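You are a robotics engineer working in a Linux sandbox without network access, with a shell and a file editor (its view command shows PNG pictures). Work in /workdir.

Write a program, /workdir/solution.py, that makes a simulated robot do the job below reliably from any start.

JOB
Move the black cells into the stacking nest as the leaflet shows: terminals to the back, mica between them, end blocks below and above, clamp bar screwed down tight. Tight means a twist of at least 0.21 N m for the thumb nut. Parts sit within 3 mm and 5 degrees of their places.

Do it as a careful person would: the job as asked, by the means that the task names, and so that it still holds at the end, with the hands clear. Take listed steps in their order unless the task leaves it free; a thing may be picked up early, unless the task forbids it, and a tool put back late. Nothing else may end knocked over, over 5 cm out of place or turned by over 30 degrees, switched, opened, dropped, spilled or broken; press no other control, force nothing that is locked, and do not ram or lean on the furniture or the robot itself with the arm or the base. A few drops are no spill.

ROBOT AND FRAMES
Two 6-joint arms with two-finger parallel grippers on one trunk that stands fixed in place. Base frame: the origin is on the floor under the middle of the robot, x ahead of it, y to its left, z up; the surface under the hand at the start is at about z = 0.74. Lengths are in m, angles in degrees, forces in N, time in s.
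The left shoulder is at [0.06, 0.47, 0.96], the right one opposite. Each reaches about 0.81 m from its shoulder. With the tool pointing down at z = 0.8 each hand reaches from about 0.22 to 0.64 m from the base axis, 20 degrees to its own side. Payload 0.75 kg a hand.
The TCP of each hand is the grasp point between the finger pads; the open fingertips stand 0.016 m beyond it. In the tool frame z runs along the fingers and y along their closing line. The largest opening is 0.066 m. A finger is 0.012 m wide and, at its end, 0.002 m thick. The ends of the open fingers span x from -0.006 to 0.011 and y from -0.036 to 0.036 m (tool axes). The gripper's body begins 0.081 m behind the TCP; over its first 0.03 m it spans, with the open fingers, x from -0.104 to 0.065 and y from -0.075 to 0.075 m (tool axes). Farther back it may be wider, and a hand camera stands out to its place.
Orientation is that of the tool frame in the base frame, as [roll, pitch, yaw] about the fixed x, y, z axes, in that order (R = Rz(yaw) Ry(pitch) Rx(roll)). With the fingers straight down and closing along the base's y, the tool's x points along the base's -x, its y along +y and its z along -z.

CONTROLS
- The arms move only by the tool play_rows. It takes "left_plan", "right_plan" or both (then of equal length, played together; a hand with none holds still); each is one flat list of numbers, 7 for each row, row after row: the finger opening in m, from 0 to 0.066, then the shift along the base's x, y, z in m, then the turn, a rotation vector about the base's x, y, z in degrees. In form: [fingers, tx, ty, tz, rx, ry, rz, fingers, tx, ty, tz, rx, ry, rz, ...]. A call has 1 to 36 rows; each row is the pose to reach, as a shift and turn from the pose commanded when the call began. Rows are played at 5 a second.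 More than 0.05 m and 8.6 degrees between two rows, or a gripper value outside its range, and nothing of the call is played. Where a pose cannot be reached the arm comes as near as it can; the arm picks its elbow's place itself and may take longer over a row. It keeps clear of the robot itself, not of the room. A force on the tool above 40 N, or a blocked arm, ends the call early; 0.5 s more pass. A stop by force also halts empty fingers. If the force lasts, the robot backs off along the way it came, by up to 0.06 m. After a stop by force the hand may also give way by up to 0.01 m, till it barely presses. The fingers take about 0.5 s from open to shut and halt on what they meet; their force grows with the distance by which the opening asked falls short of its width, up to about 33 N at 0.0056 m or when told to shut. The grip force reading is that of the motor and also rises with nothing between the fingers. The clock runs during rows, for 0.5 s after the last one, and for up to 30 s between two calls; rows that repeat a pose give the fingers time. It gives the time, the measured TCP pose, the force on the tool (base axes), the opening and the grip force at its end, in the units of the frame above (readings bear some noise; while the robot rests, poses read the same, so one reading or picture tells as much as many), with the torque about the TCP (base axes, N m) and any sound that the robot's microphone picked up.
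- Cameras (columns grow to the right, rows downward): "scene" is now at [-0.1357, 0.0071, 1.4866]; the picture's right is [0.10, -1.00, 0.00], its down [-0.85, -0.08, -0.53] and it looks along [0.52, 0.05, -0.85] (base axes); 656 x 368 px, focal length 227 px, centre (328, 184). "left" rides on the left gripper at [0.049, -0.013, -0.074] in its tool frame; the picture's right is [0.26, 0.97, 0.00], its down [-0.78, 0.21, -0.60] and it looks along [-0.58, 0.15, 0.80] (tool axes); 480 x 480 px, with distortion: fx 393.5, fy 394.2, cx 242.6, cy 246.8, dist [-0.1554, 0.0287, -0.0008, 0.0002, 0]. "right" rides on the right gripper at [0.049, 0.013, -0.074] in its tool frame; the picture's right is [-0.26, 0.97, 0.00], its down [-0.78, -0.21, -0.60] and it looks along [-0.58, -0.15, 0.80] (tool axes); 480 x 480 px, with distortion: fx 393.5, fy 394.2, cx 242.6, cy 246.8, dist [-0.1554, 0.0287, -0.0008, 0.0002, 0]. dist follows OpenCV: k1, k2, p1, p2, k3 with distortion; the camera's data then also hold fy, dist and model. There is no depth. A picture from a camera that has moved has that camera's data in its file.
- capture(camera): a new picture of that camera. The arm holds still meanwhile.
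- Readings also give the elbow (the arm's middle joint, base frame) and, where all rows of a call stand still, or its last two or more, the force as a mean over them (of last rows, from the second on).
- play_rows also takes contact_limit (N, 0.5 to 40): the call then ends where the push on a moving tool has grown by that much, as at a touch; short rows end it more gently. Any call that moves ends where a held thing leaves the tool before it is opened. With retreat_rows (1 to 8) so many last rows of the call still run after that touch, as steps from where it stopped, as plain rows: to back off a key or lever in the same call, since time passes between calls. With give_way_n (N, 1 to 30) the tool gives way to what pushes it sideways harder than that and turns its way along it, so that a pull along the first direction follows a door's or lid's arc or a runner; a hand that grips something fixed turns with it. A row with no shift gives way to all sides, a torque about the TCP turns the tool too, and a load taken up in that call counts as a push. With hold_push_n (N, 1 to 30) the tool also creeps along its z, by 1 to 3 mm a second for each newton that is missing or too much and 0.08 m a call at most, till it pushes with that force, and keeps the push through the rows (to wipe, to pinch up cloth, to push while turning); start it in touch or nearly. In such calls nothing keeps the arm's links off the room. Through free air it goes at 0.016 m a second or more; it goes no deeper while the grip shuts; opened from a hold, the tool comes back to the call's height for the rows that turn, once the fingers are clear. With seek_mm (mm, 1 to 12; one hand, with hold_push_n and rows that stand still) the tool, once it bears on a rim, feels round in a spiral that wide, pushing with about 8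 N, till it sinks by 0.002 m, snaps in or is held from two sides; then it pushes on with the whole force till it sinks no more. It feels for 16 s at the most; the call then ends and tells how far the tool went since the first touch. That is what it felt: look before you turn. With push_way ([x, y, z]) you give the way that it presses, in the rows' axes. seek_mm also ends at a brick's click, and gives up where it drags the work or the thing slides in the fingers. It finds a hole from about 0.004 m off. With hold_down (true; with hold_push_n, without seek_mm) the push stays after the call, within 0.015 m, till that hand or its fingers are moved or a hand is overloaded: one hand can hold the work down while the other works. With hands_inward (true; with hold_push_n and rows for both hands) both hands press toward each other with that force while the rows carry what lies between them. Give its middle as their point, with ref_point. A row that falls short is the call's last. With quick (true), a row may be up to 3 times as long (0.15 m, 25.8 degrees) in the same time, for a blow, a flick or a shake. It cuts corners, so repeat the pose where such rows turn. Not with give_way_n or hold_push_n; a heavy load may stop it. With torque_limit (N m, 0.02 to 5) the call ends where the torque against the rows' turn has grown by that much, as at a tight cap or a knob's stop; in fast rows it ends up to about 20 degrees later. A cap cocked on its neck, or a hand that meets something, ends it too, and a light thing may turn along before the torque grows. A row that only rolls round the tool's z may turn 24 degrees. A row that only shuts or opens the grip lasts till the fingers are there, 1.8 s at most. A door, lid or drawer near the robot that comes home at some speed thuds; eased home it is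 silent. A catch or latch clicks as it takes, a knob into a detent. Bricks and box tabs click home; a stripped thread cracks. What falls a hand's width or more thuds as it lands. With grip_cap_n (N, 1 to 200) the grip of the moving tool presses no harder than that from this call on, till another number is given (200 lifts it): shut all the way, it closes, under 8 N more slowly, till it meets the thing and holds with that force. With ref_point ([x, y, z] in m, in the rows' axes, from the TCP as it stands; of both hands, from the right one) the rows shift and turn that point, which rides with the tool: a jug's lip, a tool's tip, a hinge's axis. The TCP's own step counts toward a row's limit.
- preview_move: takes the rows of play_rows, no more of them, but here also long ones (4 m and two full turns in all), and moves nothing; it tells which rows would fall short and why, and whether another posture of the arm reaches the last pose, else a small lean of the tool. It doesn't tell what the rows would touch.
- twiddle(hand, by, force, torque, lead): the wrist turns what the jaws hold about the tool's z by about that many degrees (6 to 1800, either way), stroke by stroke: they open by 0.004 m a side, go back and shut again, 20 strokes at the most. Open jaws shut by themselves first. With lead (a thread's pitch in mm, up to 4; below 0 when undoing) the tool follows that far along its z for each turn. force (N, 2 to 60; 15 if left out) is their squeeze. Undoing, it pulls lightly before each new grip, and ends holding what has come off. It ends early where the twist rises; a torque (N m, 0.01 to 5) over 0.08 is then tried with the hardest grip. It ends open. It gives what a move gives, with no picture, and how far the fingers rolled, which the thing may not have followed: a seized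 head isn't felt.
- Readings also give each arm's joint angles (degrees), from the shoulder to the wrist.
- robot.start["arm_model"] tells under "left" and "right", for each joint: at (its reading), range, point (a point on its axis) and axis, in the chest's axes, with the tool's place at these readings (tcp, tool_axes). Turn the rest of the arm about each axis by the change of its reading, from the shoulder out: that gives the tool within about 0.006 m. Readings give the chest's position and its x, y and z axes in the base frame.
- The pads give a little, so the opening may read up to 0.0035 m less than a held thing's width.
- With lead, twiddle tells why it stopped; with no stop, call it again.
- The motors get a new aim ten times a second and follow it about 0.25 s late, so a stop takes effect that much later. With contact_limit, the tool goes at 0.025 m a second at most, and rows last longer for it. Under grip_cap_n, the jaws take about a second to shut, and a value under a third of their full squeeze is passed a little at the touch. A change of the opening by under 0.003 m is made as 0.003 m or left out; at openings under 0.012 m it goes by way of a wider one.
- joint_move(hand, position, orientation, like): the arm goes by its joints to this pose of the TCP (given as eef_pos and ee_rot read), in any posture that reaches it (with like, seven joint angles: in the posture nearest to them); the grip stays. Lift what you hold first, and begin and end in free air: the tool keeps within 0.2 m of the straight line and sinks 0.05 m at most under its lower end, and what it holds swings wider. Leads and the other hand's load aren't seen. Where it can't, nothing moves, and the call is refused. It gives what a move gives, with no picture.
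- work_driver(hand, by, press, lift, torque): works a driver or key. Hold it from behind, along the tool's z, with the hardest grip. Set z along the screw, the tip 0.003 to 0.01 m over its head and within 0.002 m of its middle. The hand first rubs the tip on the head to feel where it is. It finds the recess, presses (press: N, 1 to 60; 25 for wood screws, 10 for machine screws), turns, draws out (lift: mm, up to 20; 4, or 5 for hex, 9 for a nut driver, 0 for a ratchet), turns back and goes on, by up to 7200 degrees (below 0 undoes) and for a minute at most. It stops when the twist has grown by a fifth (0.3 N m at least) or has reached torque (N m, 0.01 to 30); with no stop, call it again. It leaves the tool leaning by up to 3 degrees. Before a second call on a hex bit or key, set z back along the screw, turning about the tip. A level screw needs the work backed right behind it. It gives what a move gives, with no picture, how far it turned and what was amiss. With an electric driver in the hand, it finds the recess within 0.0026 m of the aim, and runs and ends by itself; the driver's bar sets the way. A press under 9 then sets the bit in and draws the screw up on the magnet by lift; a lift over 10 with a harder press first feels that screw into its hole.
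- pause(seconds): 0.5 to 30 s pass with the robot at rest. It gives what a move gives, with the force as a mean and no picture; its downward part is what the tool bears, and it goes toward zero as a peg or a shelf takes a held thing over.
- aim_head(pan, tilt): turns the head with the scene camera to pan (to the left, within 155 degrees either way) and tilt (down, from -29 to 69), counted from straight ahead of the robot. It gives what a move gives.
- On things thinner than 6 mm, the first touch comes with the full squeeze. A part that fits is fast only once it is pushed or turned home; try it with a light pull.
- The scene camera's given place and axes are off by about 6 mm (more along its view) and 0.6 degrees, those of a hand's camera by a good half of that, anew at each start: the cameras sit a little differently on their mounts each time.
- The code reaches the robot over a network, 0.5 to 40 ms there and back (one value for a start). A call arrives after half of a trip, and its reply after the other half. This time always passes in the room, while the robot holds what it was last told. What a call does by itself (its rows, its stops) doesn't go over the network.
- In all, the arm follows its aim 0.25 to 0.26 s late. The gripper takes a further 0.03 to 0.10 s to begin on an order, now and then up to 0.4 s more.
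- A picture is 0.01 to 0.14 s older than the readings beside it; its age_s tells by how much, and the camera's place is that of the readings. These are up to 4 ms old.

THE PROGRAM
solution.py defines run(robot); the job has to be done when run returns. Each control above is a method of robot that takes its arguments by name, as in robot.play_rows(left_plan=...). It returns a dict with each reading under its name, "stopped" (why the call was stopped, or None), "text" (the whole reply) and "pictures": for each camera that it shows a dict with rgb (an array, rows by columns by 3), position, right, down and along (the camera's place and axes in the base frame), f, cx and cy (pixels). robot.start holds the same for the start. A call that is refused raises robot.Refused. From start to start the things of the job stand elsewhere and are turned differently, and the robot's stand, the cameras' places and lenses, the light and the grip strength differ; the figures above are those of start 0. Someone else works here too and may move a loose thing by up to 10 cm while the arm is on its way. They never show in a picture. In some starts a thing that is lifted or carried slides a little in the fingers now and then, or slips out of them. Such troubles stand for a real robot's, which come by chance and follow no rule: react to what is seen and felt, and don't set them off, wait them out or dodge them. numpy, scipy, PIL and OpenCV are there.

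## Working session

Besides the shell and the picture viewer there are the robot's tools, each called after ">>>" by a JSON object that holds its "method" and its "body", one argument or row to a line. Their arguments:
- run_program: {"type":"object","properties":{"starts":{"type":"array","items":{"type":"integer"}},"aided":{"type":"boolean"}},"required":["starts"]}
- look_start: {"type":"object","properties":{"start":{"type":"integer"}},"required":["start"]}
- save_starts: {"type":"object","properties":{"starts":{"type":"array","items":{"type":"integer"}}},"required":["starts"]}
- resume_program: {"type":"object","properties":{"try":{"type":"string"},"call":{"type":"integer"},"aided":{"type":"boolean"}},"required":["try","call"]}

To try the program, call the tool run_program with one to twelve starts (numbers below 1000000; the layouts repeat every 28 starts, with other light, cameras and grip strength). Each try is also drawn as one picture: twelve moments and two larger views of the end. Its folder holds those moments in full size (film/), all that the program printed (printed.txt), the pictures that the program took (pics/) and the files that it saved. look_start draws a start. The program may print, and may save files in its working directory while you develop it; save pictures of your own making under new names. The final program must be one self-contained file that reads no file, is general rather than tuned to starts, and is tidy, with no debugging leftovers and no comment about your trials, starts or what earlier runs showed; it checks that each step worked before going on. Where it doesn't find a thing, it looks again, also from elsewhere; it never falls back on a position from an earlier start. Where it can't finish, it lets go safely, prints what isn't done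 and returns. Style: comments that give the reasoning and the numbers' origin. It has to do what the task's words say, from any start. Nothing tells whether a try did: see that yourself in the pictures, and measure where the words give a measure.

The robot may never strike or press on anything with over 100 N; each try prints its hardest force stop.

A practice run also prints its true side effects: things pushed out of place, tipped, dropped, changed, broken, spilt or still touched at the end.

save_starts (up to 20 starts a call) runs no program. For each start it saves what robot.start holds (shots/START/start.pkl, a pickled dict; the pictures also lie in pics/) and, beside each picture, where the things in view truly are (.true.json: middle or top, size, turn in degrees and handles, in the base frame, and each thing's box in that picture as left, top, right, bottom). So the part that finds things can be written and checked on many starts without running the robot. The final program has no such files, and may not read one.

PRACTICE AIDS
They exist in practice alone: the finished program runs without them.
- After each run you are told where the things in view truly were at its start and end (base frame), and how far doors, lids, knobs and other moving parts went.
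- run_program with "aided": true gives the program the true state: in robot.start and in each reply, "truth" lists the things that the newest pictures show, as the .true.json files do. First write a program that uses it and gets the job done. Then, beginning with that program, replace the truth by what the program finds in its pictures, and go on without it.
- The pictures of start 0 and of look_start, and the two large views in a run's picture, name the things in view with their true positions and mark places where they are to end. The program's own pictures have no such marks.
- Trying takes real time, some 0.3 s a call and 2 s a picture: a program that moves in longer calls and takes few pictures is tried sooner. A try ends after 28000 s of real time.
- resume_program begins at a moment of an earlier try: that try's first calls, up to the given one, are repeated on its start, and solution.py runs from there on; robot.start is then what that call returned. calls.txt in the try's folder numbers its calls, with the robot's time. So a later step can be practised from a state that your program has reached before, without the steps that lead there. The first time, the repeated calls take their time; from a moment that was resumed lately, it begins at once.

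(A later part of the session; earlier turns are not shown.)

```bash
cd /workdir; grep -n "Trouble\|TROUBLE\|trouble" runs/048_start206/log.txt | head -40; sed -n 560,720p runs/048_start206/log.txt | cut -c1-200
```

```text
179:Trouble: a cell isn't where it was
212:Trouble: stopped while lifting the cell: stopped in row 3 (left hand): the held thing left the tool; the commanded pose is now the measured one
297:Trouble: the right arm was stopped on its way: stopped in row 8 (right hand): the held thing left the tool; the commanded pose is now the measured one
352:Trouble: a cell isn't where it was
387:Trouble: stopped while lifting the cell: stopped in row 6 (left hand): the held thing left the tool; the commanded pose is now the measured one
488:Trouble: the fingers didn't get the cell
515:Trouble: a cell isn't where it was
596:Trouble: the right arm was stopped on its way: stopped in row 6 (right hand): the held thing left the tool; the commanded pose is now the measured one
725:Trouble: the fingers didn't get the cell
765:Trouble: the fingers didn't get the cell
807:Trouble: the fingers didn't get the cell
832:Trouble: a cell isn't where it was
867:Trouble: the fingers didn't get the cell
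899:Trouble: the fingers didn't get the cell
931:Trouble: the fingers didn't get the cell
967:Trouble: the fingers didn't get the cell
1007:Trouble: the fingers didn't get the cell
1045:Trouble: the fingers didn't get the cell
1070:Trouble: a cell isn't where it was
1104:Trouble: the fingers didn't get the cell
1136:Trouble: the fingers didn't get the cell
1170:Trouble: the fingers didn't get the cell
1204:Trouble: the fingers didn't get the cell
1242:Trouble: the fingers didn't get the cell
1274:Trouble: the fingers didn't get the cell
    laid [-185.0, 30.7, 6.7, 0.3, 0.3, 0.3] F[-2.3, 2.2, 1.0] T[0.11, 0.1, -0.12] 
  look148 c492 left fix 14/33 d=[-0.6 -2.5 -5.1 -0.1  0.1  0.1] | 197/329 d=[ 2.3  2.8 -7.4  3.6 -5.8 -0.9]
    rests [-182.7, 33.5, 7.0, 0.0, 0.0, -0.7] 0.59
  look149 c496 right fix 52/77 d=[-0.   1.3 -0.1  0.5  0.  -0.4] | 265/287 d=[2.2 0.  0.5 0.5 0.5 0.1]
    take cell right lean-0.0 tilt0.0 yaw0.0 x-0.0 al0.0 d-4.0 off [ 1.4 22.  27.4  1.   0.   1.4]
  look150 c498 right fix 52/73 d=[0.3 0.3 1.  0.1 0.1 0. ] | 289/344 d=[-0.2  0.5 -0.9 -0.5 -1.4  0.1]
    take cell right lean-0.0 tilt0.0 yaw0.0 x-0.0 al-0.0 d-4.0 off [ 1.1  1.5 20.5  0.4  1.4  0.4]
    at grip [ 1.1  0.4  1.   0.3 -0.1 -0.3] touch False F[1.2, 0.5, 2.8] T[-0.04, 0.08, -0.01] 
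    opening 0.0516 29.1
  look151 c502 right fix 39/67 d=[ 0.2 -0.2  0.1 -0.  -0.   0.1] | 239/336 d=[-0.2  0.  -0.7 -1.4  0.4 -0.1]
    held lean0.1 tilt1.4 yaw-0.1 x-0.1 al0.9 d-3.7 at [-178.6, 52.6, 40.5, 0.1, -3.5, -0.0] 0.0516
    to seat 0.0 [0. 0. 0. 0. 0.] fall 1
  look152 c504 right fix 234/259 d=[-0.6 -1.5 -0.7 -0.  -0.1  0.1] | 264/354 d=[ 0.   0.  -0.3 -0.  -0.3 -0.1]
    held lean-0.1 tilt1.5 yaw-0.1 x-0.1 al0.9 d-3.9 at [0.6, -4.3, 167.9, -0.4, 0.1, -0.3] 0.0516
  look153 c508 right fix 283/317 d=[-0.1 -0.4 -0.2  0.  -0.1 -0. ] | 281/351 d=[ 0.  0. -0. -0. -0. -0.]
    held lean-0.2 tilt1.5 yaw-0.2 x-0.1 al0.9 d-4.0 at [0.2, 0.9, 163.4, 0.2, -0.2, 0.1] 0.0516
      lower [-0.9 -0.4 -1.2 -0.   0.1  0. ] F[-1.5, -1.9, -1.6] T[0.0, -0.04, 0.08] 
  look154 c510 right fix 362/395 d=[ 0.1 -0.1  0.3  0.  -0.   0. ] | 260/334 d=[-0.   0.   0.  -0.  -0.1  0. ]
    held lean-0.2 tilt1.5 yaw-0.2 x-0.1 al0.9 d-3.9 at [-0.6, -0.2, 142.1, -0.1, 0.0, 0.1] 0.0516
    entered 16 15 [-0.6 -0.2 -0.9 -0.1  0.   0.1]
      lower [ 0.9 -0.2  1.  -0.1  0.1  0.1] F[-0.9, -1.0, 0.4] T[-0.03, 0.04, -0.01] 
      lower [-0.2 -0.5  0.4  0.  -0.1  0. ] F[0.4, 0.2, -1.0] T[-0.03, 0.08, 0.0] 
    release [0.2, -0.9, 93.4, -0.0, -0.1, 0.0] F[0.4, 0.2, -1.0] T[-0.03, 0.08, 0.0]  room [13.1] [ 35.7  53.6  55.2   3.2  72.7 129.1]
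  look155 c515 right fix 612/677 d=[-0.   0.1 -0.1  0.1  0.  -0. ] | 271/318 d=[ 0.5 -0.1 -0.7 -0.3 -3.2  0.1]
    rests [0.5, -0.1, 91.3, -0.3, -3.2, 0.1] 0.84
CHECKPOINT 8 call 516 t=1021.9,1060.1 cpu=254
  look156 c518 right fix 70/96 d=[ 0.9 -0.7  0.8 -0.2 -0.1  0.2] | 159/159 d=[ 0.9  0.1  0.6  0.2  0.1 -0.2]
    take mica right lean-0.0 tilt0.0 yaw0.0 x-0.0 al-0.0 d-4.0 off [ 3.   0.  31.2  0.4  1.1  0.7]
  look157 c521 right fix 62/95 d=[ 0.2 -0.3 -0.1 -0.   0.   0. ] | 171/171 d=[-0.1  0.1  0.1 -0.1 -0.1  0. ]
    take mica right lean-0.0 tilt0.0 yaw0.0 x0.0 al-0.0 d-4.0 off [ 1.   0.5 20.3  0.2  0.1  0.3]
    at grip [-0.8  0.5 -1.  -0.  -0.  -0.1] touch False F[1.1, 0.2, 1.2] T[0.01, 0.08, 0.01] 
    opening 0.0508 28.6
  look158 c526 right fix 25/38 d=[-0.   0.1  0.3  0.   0.  -0. ] | 185/185 d=[-0.1 -0.1 -0.2  0.2 -0.1 -0.2]
    held lean-0.0 tilt-0.2 yaw-0.2 x0.1 al0.8 d-5.4 at [31.5, -385.2, 48.5, -0.1, -0.0, 1.1] 0.0508
    to seat 0.2 [0. 0. 0. 0. 0.] fall 5
    STOP F[1.2, -0.2, -2.4] T[0.01, -0.08, -0.06] stopped in row 6 (right hand): the held thing left the tool; the commanded pose is now the measured one
Trouble: the right arm was stopped on its way: stopped in row 6 (right hand): the held thing left the tool; the commanded pose is now the measured one
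      head cell [0.0, 1.2, 39.2, 0.6, 0.2, -0.4] 1 8
      head cell [0.5, -0.1, 91.3, -0.3, -3.2, 0.1] 79 96
      head cell [1.2, 0.0, 56.9, -0.2, -0.1, 0.1] 2 7
      head cell [0.7, 0.3, 72.8, 1.1, -0.8, 0.3] 0 8
      head cell [80.9, 379.8, 19.5, -0.5, -2.5, 179.3] 52 63
      head mica [0.9, 0.5, 49.8, 0.2, -0.5, -179.2] 0 0
      head mica [0.2, -0.6, 66.3, -0.0, 0.2, 0.0] 0 0
      head mica [1.4, 0.6, 83.5, 0.2, 2.1, 0.1] 0 0
      head mica [30.0, -387.0, 11.5, 0.0, 0.0, 1.0] 55 58
      head block [-0.4, 0.3, 26.8, 0.0, -0.1, -179.7] 0 0
      head block [130.6, -207.9, 10.9, 1.1, -8.6, 176.7] 39 45
      head bar [-121.1, -2.3, 6.0, -0.1, 1.2, 173.6] 74 87
      head nut [-174.5, 144.5, 9.0, 0.0, 0.0, 0.4] 25 28
      head nut [-184.1, -89.5, 9.5, -0.1, 0.2, 2.1] 27 29
      head cell [-107.5, 381.4, 21.9, 0.6, 1.1, 0.5] 106 111
      head mica [-102.3, -466.6, 8.8, 4.4, -2.5, 25.4] 41 41
  look159 c532 scene fix 679/847 d=[ 6.6 -3.1 -4.8  0.1  0.3  0.1]
  look160 c534 left fix 366/409 d=[-2.8  3.4  1.   1.   0.7 -0.6] | 136/138 d=[ 0.2  0.1 -0.4  0.3  0.7 -0.2]
  look161 c537 right fix 424/482 d=[-2.4  0.4 -0.2 -0.   0.2 -0.2] | 26/26 d=[-0.6  2.1  0.1 -0.   0.1 -0. ]
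  look162 c539 right fix 584/700 d=[ 0.1  0.  -0.4 -0.   0.2  0.1] | 26/26 d=[-0.6 -0.3  0.2 -0.2  0.1 -0.1]
  look163 c541 right fix 195/259 d=[-0.5 -0.3  0.3 -0.3  0.1  0.1] | 87/90 d=[ 0.2 -0.  -0.1 -0.6  0.8 -0.3]
  look164 c543 right fix 83/121 d=[-0.2 -0.8  0.  -0.2  0.  -0.1] | 158/158 d=[-0.1  0.4 -0.3 -0.1  0.1 -0.1]
    missing []
CHECKPOINT 8 call 543 t=1096.8,1114.2 cpu=264
  look165 c545 right fix 285/396 d=[-0.3 -1.   0.7 -0.6 -0.1  0.2] | 159/159 d=[ 0.8 -0.2  0.5  0.   0.   0. ]
    take mica right lean-0.0 tilt0.0 yaw180.0 x0.0 al6.0 d-4.0 off [ 1.9  1.2 30.8  0.6  0.2  0.1]
  look166 c549 right fix 245/366 d=[ 0.2 -0.2 -0.2 -0.1 -0.1 -0.1] | 165/165 d=[-0.2 -0.   0.1 -0.   0.1 -0. ]
    take mica right lean-0.0 tilt0.0 yaw180.0 x-0.0 al6.0 d-4.0 off [ 0.1  0.4 19.6  0.3  0.   0.1]
    at grip [-0.1  1.5  0.4  0.1  0.1  0.1] touch False F[0.7, -0.6, 1.6] T[0.08, 0.07, -0.01] 
    opening 0.0508 29.8
  look167 c553 right fix 220/272 d=[-0.3  0.4  0.1  0.   0.  -0. ] | 169/169 d=[-0.1 -0.1  0.   0.1  0.1 -0. ]
    held lean0.1 tilt-0.1 yaw180.0 x-0.1 al7.4 d-3.9 at [33.2, -385.6, 46.4, -0.0, 0.3, 1.6] 0.0508
    to seat 0.2 [0. 0. 0. 0. 0.] fall 3
  look168 c555 right fix 242/251 d=[-1.   0.8 -0.3  0.1  0.4  0.2] | 138/142 d=[ 0.   0.  -0.1  0.1  0.   0.1]
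    held lean0.2 tilt-0.1 yaw-180.0 x-0.1 al7.4 d-4.0 at [-3.4, 2.5, 166.7, -0.0, 0.7, 0.4] 0.0508
  look169 c557 right fix 290/314 d=[-0.  -0.2 -0.1 -0.  -0.   0. ] | 163/166 d=[ 0.  0. -0.  0. -0. -0.]
    held lean0.2 tilt-0.2 yaw-180.0 x-0.1 al7.4 d-4.1 at [-0.0, 0.1, 159.7, 0.2, 0.3, 0.0] 0.0508
      lower [-0.1 -0.6 -0.8 -0.2 -0.1  0.2] F[0.9, 0.9, 1.1] T[-0.02, 0.08, -0.02] 
  look170 c559 right fix 350/398 d=[ 0.   0.1  0.1  0.  -0.1  0. ] | 165/165 d=[-0.  0.  0.  0.  0.  0.]
    held lean0.2 tilt-0.2 yaw-180.0 x-0.1 al7.4 d-4.0 at [0.5, -0.7, 137.3, -0.1, -0.2, 0.2] 0.0508
    entered 15 15 [ 0.5 -0.7 -0.6 -0.1 -0.2  0.2]
      lower [-1.1 -0.  -1.   0.   0.2  0. ] F[-0.1, 0.1, 2.2] T[-0.07, 0.04, 0.0] 
    release [-0.8, -0.7, 103.0, 0.0, 0.2, 0.0] F[-0.1, 0.1, 2.2] T[-0.07, 0.04, 0.0]  room [7.6] [ 37.   53.6  53.3   2.9  73.4 -49.6]
  look171 c563 right fix 568/633 d=[ 0.1 -0.1 -0.3  0.   0.  -0. ] | 114/130 d=[-0.4 -0.2 -0.6 -0.  -0.1 -0.1]
    rests [-0.4, -0.2, 99.9, -0.0, -0.1, -0.1] 0.84
CHECKPOINT 9 call 564 t=1096.8,1151.0 cpu=273
  look172 c567 left fix 69/108 d=[ 1.7 -1.3  3.4 -0.9  0.1  2.8] | 264/312 d=[ -2.    0.8 -10.8   9.6  -6.3   1. ]
    take cell left lean-12.0 tilt0.0 yaw0.0 x0.0 al0.0 d-4.0 off [ 4.3  1.5 29.6  1.4  0.1  2.4]
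  look173 c569 left fix 54/89 d=[ 1.2  0.6  2.2 -0.3 -0.2  0.6] | 245/362 d=[  0.2  -1.9 -10.5   8.   -5.    0.9]
    take cell left lean-12.0 tilt0.0 yaw0.0 x-0.0 al-0.0 d-4.0 off [ 0.   3.2 19.5  0.1  0.   0. ]
  look174 c573 left fix 61/99 d=[-0.1  0.1  0.7 -0.1  0.1  0.2] | 266/364 d=[ -0.1   0.5 -10.3   8.1  -4.7   0.5]
    take cell left lean-12.0 tilt0.0 yaw0.0 x0.0 al-0.0 d-4.0 off [ 0.1  0.7 21.4  0.2  0.1  0.1]
    at grip [-0.7  0.8 -1.4  0.  -0.1  0.2] touch False F[0.7, -0.9, 1.5] T[-0.01, 0.11, -0.03] 
    opening 0.0516 28.8
  look175 c577 left fix 37/52 d=[-0.6  0.4 -0.5  0.1  0.2 -0. ] | 381/459 d=[  0.9  -1.4  12.2   4.4 -15.2   0.1]
    held lean-19.3 tilt-4.3 yaw-0.8 x0.9 al-4.3 d5.4 at [80.8, 378.1, 41.3, -7.5, 4.2, -178.1] 0.0516
    to seat inf [0. 0. 0. 0. 0.] fall 0
    lay cell [-185.0, 30.0, 7.0, 0.0, 0.0, 180.0] [3.9]
  look176 c580 left fix 26/38 d=[-4.   2.8 -1.3  0.6  1.3  0.8] | 345/436 d=[ 0.1  0.  -0.  -0.1  0.1 -0.1]
    held lean-19.3 tilt-4.2 yaw-0.8 x0.9 al-4.4 d5.4 at [-192.3, 32.7, 30.1, -1.2, -0.7, 179.6] 0.0516
  look177 c584 left fix 22/38 d=[ 1.8  0.1  1.8 -0.1 -0.4 -0.2] | 331/446 d=[ 0.2 -0.  -0.2 -0.   0.  -0.1]
    held lean-19.2 tilt-4.1 yaw-0.9 x1.0 al-4.5 d5.1 at [-183.1, 30.3, 18.9, -0.0, 0.3, 179.9] 0.0516
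      lower [ 1.3  2.  -3.1  0.3 -0.1 -0.1] F[-1.0, 1.1, -1.0] T[0.08, -0.02, -0.02] 
    laid [-183.7, 32.1, 3.9, -0.3, 0.1, 179.9] F[-1.0, 1.1, -1.0] T[0.08, -0.02, -0.02] 
  look178 c588 left fix 31/54 d=[ 0.3  0.7  0.9 -0.   0.  -0. ] | 199/233 d=[  3.9   1.6 -12.3   7.3 -10.    0.4]
    rests [-179.7, 33.7, 7.0, 0.0, 0.0, 179.7] 0.84
  look179 c592 right fix 53/82 d=[-0.2  1.8  0.8  0.5  0.  -0.2] | 208/271 d=[-1.3  5.7 -0.8 -0.4 -0.4 -0.1]
    take cell right lean-0.0 tilt0.0 yaw180.0 x0.0 al0.0 d-4.0 off [ 2.3  2.7 30.8  1.   0.5  0.7]
  look180 c596 right fix 42/77 d=[ 0.1  0.4  0.3  0.1 -0.1  0. ] | 341/423 d=[-0.2 -0.2 -0.3 -0.2  0.5 -0.2]
    take cell right lean-0.0 tilt0.0 yaw180.0 x-0.0 al0.0 d-4.0 off [ 0.1  0.3 20.3  0.2  0.5  0.1]
    at grip [0.6 0.8 0.8 0.2 0.1 0.2] touch False F[0.5, 0.0, 1.7] T[0.0, 0.03, -0.04] 
    opening 0.0516 29.0
  look181 c601 right fix 54/81 d=[ 0.1 -0.2  0.1  0.  -0.   0. ] | 248/337 d=[-0.3 -0.6 -0.7  2.5  0.6  0. ]
    held lean0.5 tilt-2.5 yaw-180.0 x-0.8 al-0.9 d-4.3 at [-181.7, 36.6, 39.1, 0.6, -3.1, 179.4] 0.0516
    to seat 0.0 [0. 0. 0. 0. 0.] fall 1
  look182 c604 right fix 233/247 d=[-0.7 -0.3 -0.6 -0.2  0.1  0. ] | 243/347 d=[-0.1  0.1  0.1 -1.5 -0.6  0. ]
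    held lean-0.2 tilt-0.9 yaw-179.9 x-0.5 al-1.0 d-4.2 at [-0.8, -2.6, 167.6, -0.1, 2.1, -0.2] 0.0516
  look183 c607 right fix 293/309 d=[ 0.7  0.5 -0.1  0.  -0.  -0. ] | 283/393 d=[-1.3 -0.4  0.1 -0.2 18.  -0. ]
    held lean-0.1 tilt0.2 yaw180.0 x-0.4 al-1.0 d-4.2 at [0.4, 0.1, 162.2, -0.1, 1.4, -0.0] 0.0516
      lower [-0.8  0.7 -3.1 -0.3  0.1  0.1] F[2.5, 1.0, -0.1] T[-0.06, 0.07, 0.01] 
  look184 c609 right fix 369/407 d=[-0.2 -0.3 -0.1 -0.1  0.   0. ] | 253/346 d=[-0.   0.  -0.1  0.  -0.  -0.1]
    held lean-0.1 tilt0.2 yaw179.9 x-0.3 al-1.0 d-4.3 at [-0.3, 0.4, 140.8, -0.3, 0.1, 0.1] 0.0516
    entered 17 14 [-0.3  0.4 -2.8 -0.3  0.1  0.1]
      lower [-0.5 -0.5  0.3  0.1  0.1  0.1] F[1.2, 1.8, 0.4] T[-0.09, 0.07, 0.01] 
    release [-0.8, -0.0, 110.4, 0.1, 0.0, 0.2] F[1.2, 1.8, 0.4] T[-0.09, 0.07, 0.01]  room [13.3] [ 36.6  51.7  55.3   2.3  73.  -49.9]
  look185 c613 right fix 508/579 d=[-0.1  0.  -0.1 -0.  -0.   0. ] | 272/328 d=[ 0.4  0.2 -2.   0.2 -2.2 -0. ]
    rests [0.4, 0.2, 107.0, 0.2, -2.2, -0.0] 0.82
CHECKPOINT 10 call 614 t=1206.4,1250.2 cpu=296
  look186 c616 right fix 60/101 d=[-0.3 -2.2  0.4 -0.4  0.   0. ] | 158/158 d=[ 0.2  0.1 -0.  -0.1  0.1  0. ]
    take mica right lean-0.0 tilt0.0 yaw0.0 x-0.0 al-6.0 d-4.0 off [ 0.6  2.5 31.1  0.   0.4  0.1]
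  look187 c620 right fix 62/108 d=[ 0.1 -0.3 -0.1 -0.  -0.  -0. ] | 172/172 d=[-0.   0.   0.1 -0.1 -0.1  0. ]
    take mica right lean-0.0 tilt0.0 yaw0.0 x0.0 al-6.0 d-4.0 off [ 0.4  2.8 18.8  0.4  0.5  0.1]
  look188 c623 right fix 59/98 d=[ 0.  0. -0.  0. -0.  0.] | 168/168 d=[-0.1  0.1  0.  -0.   0.1  0. ]
    take mica right lean-0.0 tilt0.0 yaw0.0 x-0.0 al-6.0 d-4.0 off [ 0.7  0.2 20.3  0.1  0.3  0. ]
    at grip [ 0.9  0.8  0.9  0.1 -0.4 -0.2] touch False F[0.5, 0.0, 1.8] T[0.03, 0.08, 0.03] 
    opening 0.0508 29.0
  look189 c627 right fix 47/83 d=[-0.   0.2 -0.2  0.   0.   0. ] | 166/167 d=[ 0.3 -0.1 -0.   0.5  0.  -0.3]
    held lean-0.0 tilt-0.5 yaw-0.3 x0.1 al-5.7 d-3.5 at [-100.2, -466.2, 44.9, 5.1, -2.0, 25.3] 0.0508
    to seat 0.1 [0. 0. 0. 0. 0.] fall 3
  look190 c629 right fix 360/387 d=[-0.7 -0.6 -0.1  0.3 -0.   0.1] | 164/164 d=[ 0.  -0.   0.  -0.  -0.1 -0. ]
    held lean-0.1 tilt-0.4 yaw-0.3 x0.1 al-5.7 d-3.5 at [-1.5, 1.4, 164.8, 0.1, 0.4, 0.4] 0.0508
  look191 c631 right fix 384/408 d=[-0.  -0.1 -0.1 -0.  -0.   0. ] | 164/165 d=[ 0. -0.  0.  0. -0.  0.]
    held lean-0.1 tilt-0.5 yaw-0.3 x0.1 al-5.8 d-3.5 at [0.2, -0.1, 159.6, 0.1, 0.1, 0.1] 0.0508
      lower [-0.3 -1.1 -0.7 -0.2  0.1 -0.2] F[1.2, 1.2, 1.3] T[-0.04, 0.1, -0.01] 
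  look192 c633 right fix 437/482 d=[ 0.1 -0.   0.   0.   0.   0. ] | 160/160 d=[ 0.1 -0.  -0.  -0.   0.  -0. ]
    held lean-0.1 tilt-0.4 yaw-0.3 x0.1 al-5.8 d-3.5 at [0.2, -0.7, 138.0, -0.0, 0.1, -0.2] 0.0508
    entered 14 14 [ 0.2 -0.7 -0.8 -0.   0.1 -0.2]
      lower [-0.8 -0.4  1.1 -0.1  0.1 -0. ] F[1.6, 1.9, 1.4] T[-0.03, 0.1, -0.02] 
    release [-0.7, -1.1, 121.8, -0.1, 0.1, -0.0] F[1.6, 1.9, 1.4] T[-0.03, 0.1, -0.02]  room [12.2] [ 35.6  49.5  56.9   1.9  73.8 129.6]
  look193 c637 right fix 643/692 d=[ 0.2 -0.3 -0.1 -0.   0.  -0. ] | 92/116 d=[-0.2 -0.5  0.5  0.6 -0.3  0.1]
    rests [-0.2, -0.5, 118.0, 0.6, -0.3, 0.1] 0.76
CHECKPOINT 11 call 638 t=1206.4,1291.9 cpu=306
  look194 c641 left fix 105/254 d=[ 2.6 -4.2  1.1 -1.  -0.3  3.3] | 274/328 d=[  1.8 -11.3  -6.6  -0.8   3.2  -0.3]
    take cell left lean-0.0 tilt0.0 yaw0.0 x-0.0 al-0.0 d-4.0 off [ 1.5  3.1 35.2  0.1  4.1  1.9]
  look195 c643 left fix 109/202 d=[-1.7 -0.9  1.7 -0.3  0.3  0.3] | 267/353 d=[-0.  -0.  -0.   0.3 -0.3  0.1]
    take cell left lean-0.0 tilt0.0 yaw0.0 x-0.0 al-0.0 d-4.0 off [ 2.7  1.3 21.4  0.4  0.5  0.3]
  look196 c645 left fix 105/179 d=[-4.2 -4.7 -8.9 -0.   0.   0. ] | 264/345 d=[ 0.  -0.2  0.3 -0.1 -0.  -0.1]
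    take cell left lean-0.0 tilt0.0 yaw0.0 x-0.0 al0.0 d-4.0 off [ 4.2  4.2 10.5  0.3  0.2  0. ]
  look197 c649 left fix 106/206 d=[-0.4 -3.5 -7.  -0.1 -0.3  0.1] | 294/330 d=[-0.   0.5  0.6  0.   0.  -0.1]
    take cell left lean-0.0 tilt0.0 yaw0.0 x-0.0 al0.0 d-4.0 off [ 0.6  4.7 14.1  0.1  0.6  0.2]
  look198 c652 left fix 111/209 d=[-3.  -3.8 -6.2 -0.1 -0.   0. ] | 279/319 d=[ 0.1  0.5  0.2  0.   0.1 -0. ]
    take cell left lean-0.0 tilt0.0 yaw0.0 x0.0 al-0.0 d-4.0 off [ 3.   4.8 13.9  0.1  0.2  0. ]
  look199 c654 left fix 122/214 d=[-2.1 -2.8 -4.6 -0.1 -0.1  0. ] | 274/311 d=[ 0.1  0.6  0.6  0.   0.2 -0.1]
    take cell left lean-0.0 tilt0.0 yaw0.0 x0.0 al0.0 d-4.0 off [ 2.2  2.8 14.8  0.2  0.1  0. ]
```

```bash
cd /workdir; cat src/h_handle.py
```

```text
# ---------------------------------------------------------------------------
# Handling: taking a part, setting it into its seat, laying it down.
# ---------------------------------------------------------------------------
def off(arm, goal):
    """How far the tool is from a pose, in mm and degrees."""
    return abs(between(arm.tool, goal) / spread(1, 1))


def check(stopped, doing):
    if stopped:
        raise Trouble(f"stopped while {doing}: {stopped}")


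def come_over(bench, arm, goal, opening=None):
    """Bring the tool to a pose in free air, to about a millimetre sideways."""
    if (off(arm, goal) > (15, 15, 25, 10, 10, 10)).any():
        bench.travel(arm, goal, opening)
    else:
        check(arm.settle(goal, spread([0.7, 0.7, 3.5], [0.8, 0.8, 0.5]), opening=opening), "taking aim")


def point_at(bench, arm, part, tool):
    """Bring the shut fingers close over a part that the tool is to touch in this pose. Returns the pose as pictures correct it."""
    point, R = apply(inv(part.T) @ tool, TIP), tool[:3, :3]
    bench.use(arm)
    for height in (HOVER, 15 * MM):
        come_over(bench, arm, raised(tool, height), 0.0)
        bench.look(arm, part, unsure=height == HOVER)
        if part.share < 0.45:
            raise Trouble(f"a {part.kind} isn't where it was")
        tool = pose(apply(part.T, point) - R @ TIP, R)
    return tool


def press_down(bench, part):
    """Press on the high side of a slab that hangs cocked between the guides. Returns False if no hand gets there."""
    obstacles, flat = bench.obstacles(part), bench.resting(part, part.T)
    point = apply(part.T, part.size * (0.3 * np.sign(part.T[2, 0]), 0, 0.5))
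    travel, choices = point[2] - flat[2, 3] - part.size[2] / 2, []
    for arm in bench.arms:              # best are upright fingers that can follow it all the way
        costs, tools = pokes(bench, arm, point, obstacles, range(-45, 46, 15), range(0, 360, 30))
        costs += tools[:, 2, 2] + np.minimum(strain(bench, arm, raised(tools, -travel), obstacles, 0.0), 2)
        choices.append((costs.min(), arm, tools[costs.argmin()]))
    cost, arm, tool = min(choices, key=lambda choice: choice[0])
    say('press', cost, arm.name, describe(flat, tool), rel(bench, part.T), arm.angles(tool))  # DEV
    if cost == np.inf:
        return False
    tool = point_at(bench, arm, part, tool)
    for depth in np.arange(-3 * MM, travel, 3 * MM):
        goal = raised(tool, -depth)
        if arm.borne > 20 or strain(bench, arm, goal[None], obstacles, 0.0)[0] == np.inf:
            break
        check(arm.move(goal, pace=0.4, free=False), f"pressing on the {part.kind}")
        say('pressed', round(depth * 1000), u(between(goal, arm.tool)), force(arm))  # DEV
    part.T, part.sd = flat, ROUGHLY
    check(bench.rise(arm, max(bench.T[2, 3] + 0.2 - arm.tool[2, 3], 15 * MM)), "leaving a part")
    return True


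def tow(bench, plan, parts):
    """Drag one of these parts, which no grip reaches, nearer with the finger ends."""
    for part in parts:
        part.T = bench.resting(part, part.T)
    _, part, arm, tool, way, T = plan.towing(parts)
    if part is None:
        raise Trouble(f"no {plan.kind} is within reach")
    say('tow', round(_, 1), describe(part.T, tool), way * 1000, rel(bench, part.T), rel(bench, T))  # DEV
    tool = point_at(bench, arm, part, tool)
    for n in range(1, 4):               # deeper till the fingers bear on it
        pressed = raised(tool, -n * PRESS)
        check(arm.move(pressed, pace=0.4, free=False), f"pressing on the {part.kind}")
        say('towed', u(between(pressed, arm.tool)), force(arm))  # DEV
        if arm.borne > 6:
            break
    check(arm.follow(arm.line(pose(way) @ pressed, pressed), pace=0.4, free=False), f"dragging the {part.kind}")
    say('towed', u(between(pose(way) @ pressed, arm.tool)), force(arm))  # DEV
    part.T, part.sd = T, ROUGHLY
    check(bench.rise(arm, 40 * MM), "leaving a part")
    if not look_closely(bench, part):
        raise Trouble(f"the {part.kind} hasn't followed the fingers")
    say('lies', rel(bench, part.T))  # DEV


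def take(bench, plan, parts):
    """Take the handiest of these parts and lift it. Returns the arm."""
    _, part, arm, grip = plan.choose(parts, bench.arms)
    if part is None:
        tow(bench, plan, parts)
        _, part, arm, grip = plan.choose(parts, bench.arms)
        if part is None:
            raise Trouble(f"the {plan.kind} is still out of reach")
    bench.use(arm)
    opening, height = jaws_for(part.kind), HOVER
    tool = reach_for(bench, arm, part, part.T, grip[None])[1][0]
    for n in range(7):
        come_over(bench, arm, raised(tool, height), opening)
        bench.look(arm, part, unsure=n == 0)
        moved = [other for other in bench.loose() if other is part and part.share < 0.45 or other.seen > 60 and other.share < 0.15]
        if moved:
            raise Trouble(f"a {moved[0].kind} isn't where it was")
        cost, (tool,) = reach_for(bench, arm, part, part.T, grip[None])
        if n == 0 or not np.isfinite(cost[0]):
            _, _, _, grip = plan.choose([part], [arm], near=arm.tool)
            if grip is None:
                raise Trouble(f"the {part.kind} can't be taken as it lies")
            tool = reach_for(bench, arm, part, part.T, grip[None])[1][0]
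        say('take', part.kind, arm.name, describe(part.T, tool), 'off', off(arm, tool))  # DEV
        if n and (off(arm, tool) < (1.2 + 0.2 * n, 2.5, 40, 2, 2, 2)).all():
            break
        height = 20 * MM
    part.tried.append((arm.name, grip))
    # Where the finger ends have to go down to what the part lies on, they are to touch it.
    touch = tool[2, 3] - (part.T @ grip)[2, 3] > 0.5 * MM
    goal = raised(tool, -1.5 * MM * touch)
    for n in range(7):                  # each move ends a little differently, the more so the farther the arm is stretched
        check(arm.move(goal, pace=0.5, free=not touch), f"reaching for the {part.kind}")
        if (off(arm, tool) < np.multiply((2.5, 2.5, 1.2 if touch else 2.0, 2, 2, 2), max(1, n / 2))).all():
            break
    say('at grip', u(between(tool, arm.tool)), 'touch', touch, force(arm))  # DEV
    if off(arm, tool)[2] > 5:
        raise Trouble(f"the fingers didn't get down beside the {part.kind}")
    arm.fingers(0.0, 4)
    say('opening', arm.opening, arm.reply[arm.name + '_grip_force'])  # DEV
    if not -4 * MM < arm.opening - part.size[0] < 13 * MM:
        raise Trouble(f"the fingers didn't get the {part.kind}")
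    if part.kind == "nut":              # it is round: its x is taken to run along the closing line
        part.T = part.T @ turn("z", heading(arm.tool @ turn("z", 90)) - heading(part.T))
    arm.held, part.taken_at = part, arm.tool
    part.T = inv(arm.tool) @ part.T
    check(bench.rise(arm, 35 * MM), f"lifting the {part.kind}")
    look_at_held(bench, arm, unsure=True)
    return arm


def holds(arm):
    return arm.held is not None and arm.opening > arm.held.size[0] - 5 * MM


def look_at_held(bench, arm, unsure=False):
    """Measure the part in the hand: it may have slid."""
    part = arm.held
    bench.look(arm, part, unsure)
    say('held', describe(np.eye(4), inv(part.T)), 'at', rel(bench, arm.tool @ part.T), arm.opening)  # DEV
    if not holds(arm):
        raise Trouble(f"the {part.kind} has slipped out")


def let_go(bench, arm, T, sd, clear):
    """Open the fingers, see that the part lies about at T, and rise to the height clear."""
    part = arm.held
    arm.fingers(min(0.066, arm.opening + 10 * MM), 3)
    arm.held, part.T, part.sd = None, T, sd
    check(bench.rise(arm, 12 * MM), "leaving a part")
    bench.look(arm, part)
    say('rests', rel(bench, part.T), round(part.share, 2))  # DEV
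    check(bench.rise(arm, max(clear - arm.tool[2, 3], 15 * MM)), "leaving a part")


def lower(arm, way, led=False):
    """Lower the tool slowly along a row of poses, or till something bears it. After nine of them the way is corrected.

    led: guides or studs hold the part, so the tool stays where they have put it sideways."""
    for _ in range(len(way) // 9 + 3):
        above = arm.tool[2, 3] - way[:, 2, 3]
        ahead = shift(*(arm.tool - way[abs(above).argmin()])[:2, 3] * led) @ way[above > 2.5 * MM][:9]
        # The joints' friction reads up to 5 N here, rubbing on the guides as much again.
        if not len(ahead) or arm.follow(arm.angles(ahead), pace=0.4, free=False) or arm.borne > 13:
            break
        say('  lower', u(between(ahead[-1], arm.tool)), force(arm))  # DEV


def lay_down(bench, plan, arm):
    """Lay the held part where it is best taken anew, else where it came from."""
    part = arm.held
    cost, (tool,) = plan.to_spot(arm, part, inv(part.T)[None])
    T = (tool if np.isfinite(cost[0]) else part.taken_at) @ part.T
    say('lay', part.kind, rel(bench, T), cost)  # DEV
    for n in range(4):
        come_over(bench, arm, raised(T @ inv(part.T), 12 * MM if n else HOVER))
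        look_at_held(bench, arm)
        if (off(arm, T @ inv(part.T)) < (2, 2, 40, 2, 2, 1.5)).all():
            break
    lower(arm, T[None] @ inv(part.T))
    say('laid', rel(bench, arm.tool @ part.T), force(arm))  # DEV
    let_go(bench, arm, bench.resting(part, arm.tool @ part.T), ROUGHLY, 0)


def set_in(bench, plan, arm, tries):
    """Lower the held part to its seat and let go. Where the grip won't do for that, the part stays in the hand.

    The more tries there have been, the more readily a poor grip is put up with."""
    part, slab = arm.held, plan.kind in STACK
    rim = bench.T[2, 3] + (GUIDE_TOP if slab else STUD_TOP)
    corners = np.array(list(itertools.product((-0.5, 0.5), (-0.5, 0.5), (-0.5,)))) * part.size
    # The guides' flare takes up 3 mm; the holes of bar and nuts have less than 1 mm to spare.
    within = (1.2, 1.2, 0.7) if slab else (0.6, 0.6, 0.35 if plan.kind == "bar" else 180)
    planned, catches = None, 0
    for n in range(12):
        if planned is None or (abs(between(planned, inv(part.T)) / spread(2.5, 2)) > 1).any():
            planned = inv(part.T)
            (cost,), (angles,), (fall,) = plan.to_seat(arm, planned[None])
            # Jaws that stay wider than the part (a cell's terminals aside) hold it by its corners, askew.
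            cost += 4 * (part.kind != "cell" and arm.opening > part.size[0] + 0.6 * MM)
            say('to seat', round(cost, 1), angles, 'fall', round(fall * 1000))  # DEV
            if cost == np.inf or cost > LIFT + 1 and cost > plan.to_spot(arm, part, planned[None])[0][0] + 1 + tries:
                return
            entry = plan.over_seat(angles, 1.0)[0]
            entry = raised(entry, rim - apply(entry, corners)[:, 2].min())
        come_over(bench, arm, raised(entry, (6 if n else 14) * MM) @ inv(part.T))
        look_at_held(bench, arm)
        error = abs(between(arm.tool @ part.T, entry) / spread(1, 1))
        if n == 0 or (error[[0, 1, 5]] > np.multiply(within, 1 + 0.15 * n)).any() or error[3:5].max() > 2:
            continue
        # First just past the rim: a part that catches there only turns in the fingers, and a corner stays up.
        grip, top = inv(part.T), entry[2, 3] - plan.seat[2, 3]
        way = np.concatenate([plan.over_seat(angles, h) for h in np.linspace(top, fall, int((top - fall) / (5 * MM)) + 2)])
        depths = rim - (way[:, 2, :3] @ corners.T).max(1) - way[:, 2, 3]
        inside = min(np.searchsorted(depths, (12 if slab else 5) * MM), len(way) - 1)
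        lower(arm, way[:inside + 1] @ grip)
        look_at_held(bench, arm)
        T = arm.tool @ part.T
        say('entered', round(1000 * (rim - apply(T, corners)[:, 2].max())), round(1000 * depths[inside]), u(between(way[inside], T)))  # DEV
        if rim - apply(T, corners)[:, 2].max() > 0.35 * depths[inside] and abs(T - way[inside])[:2, 3].max() < 5 * MM:
            lower(arm, way[inside:] @ grip, led=True)
            if arm.tool[2, 3] < (way[-1] @ grip)[2, 3] + (15 if slab else 8) * MM:
                break
        say('caught')  # DEV
        check(arm.move(raised(arm.tool, rim + 8 * MM - apply(arm.tool @ part.T, corners)[:, 2].min()), pace=0.5, free=False),
              "backing out")
        catches += 1
        if catches == 4:                # a new grip is likelier to help than a fifth try
            return
    else:
        return
    say('release', rel(bench, arm.tool @ part.T), force(arm), 'room', bench.room(arm, arm.q, bench.obstacles(), arm.opening) * 1000, arm.q)  # DEV
    let_go(bench, arm, plan.seat @ turn("z", angles[4]), spread([1, 1, 3], [2, 2, 1]), bench.T[2, 3] + 0.2)
```

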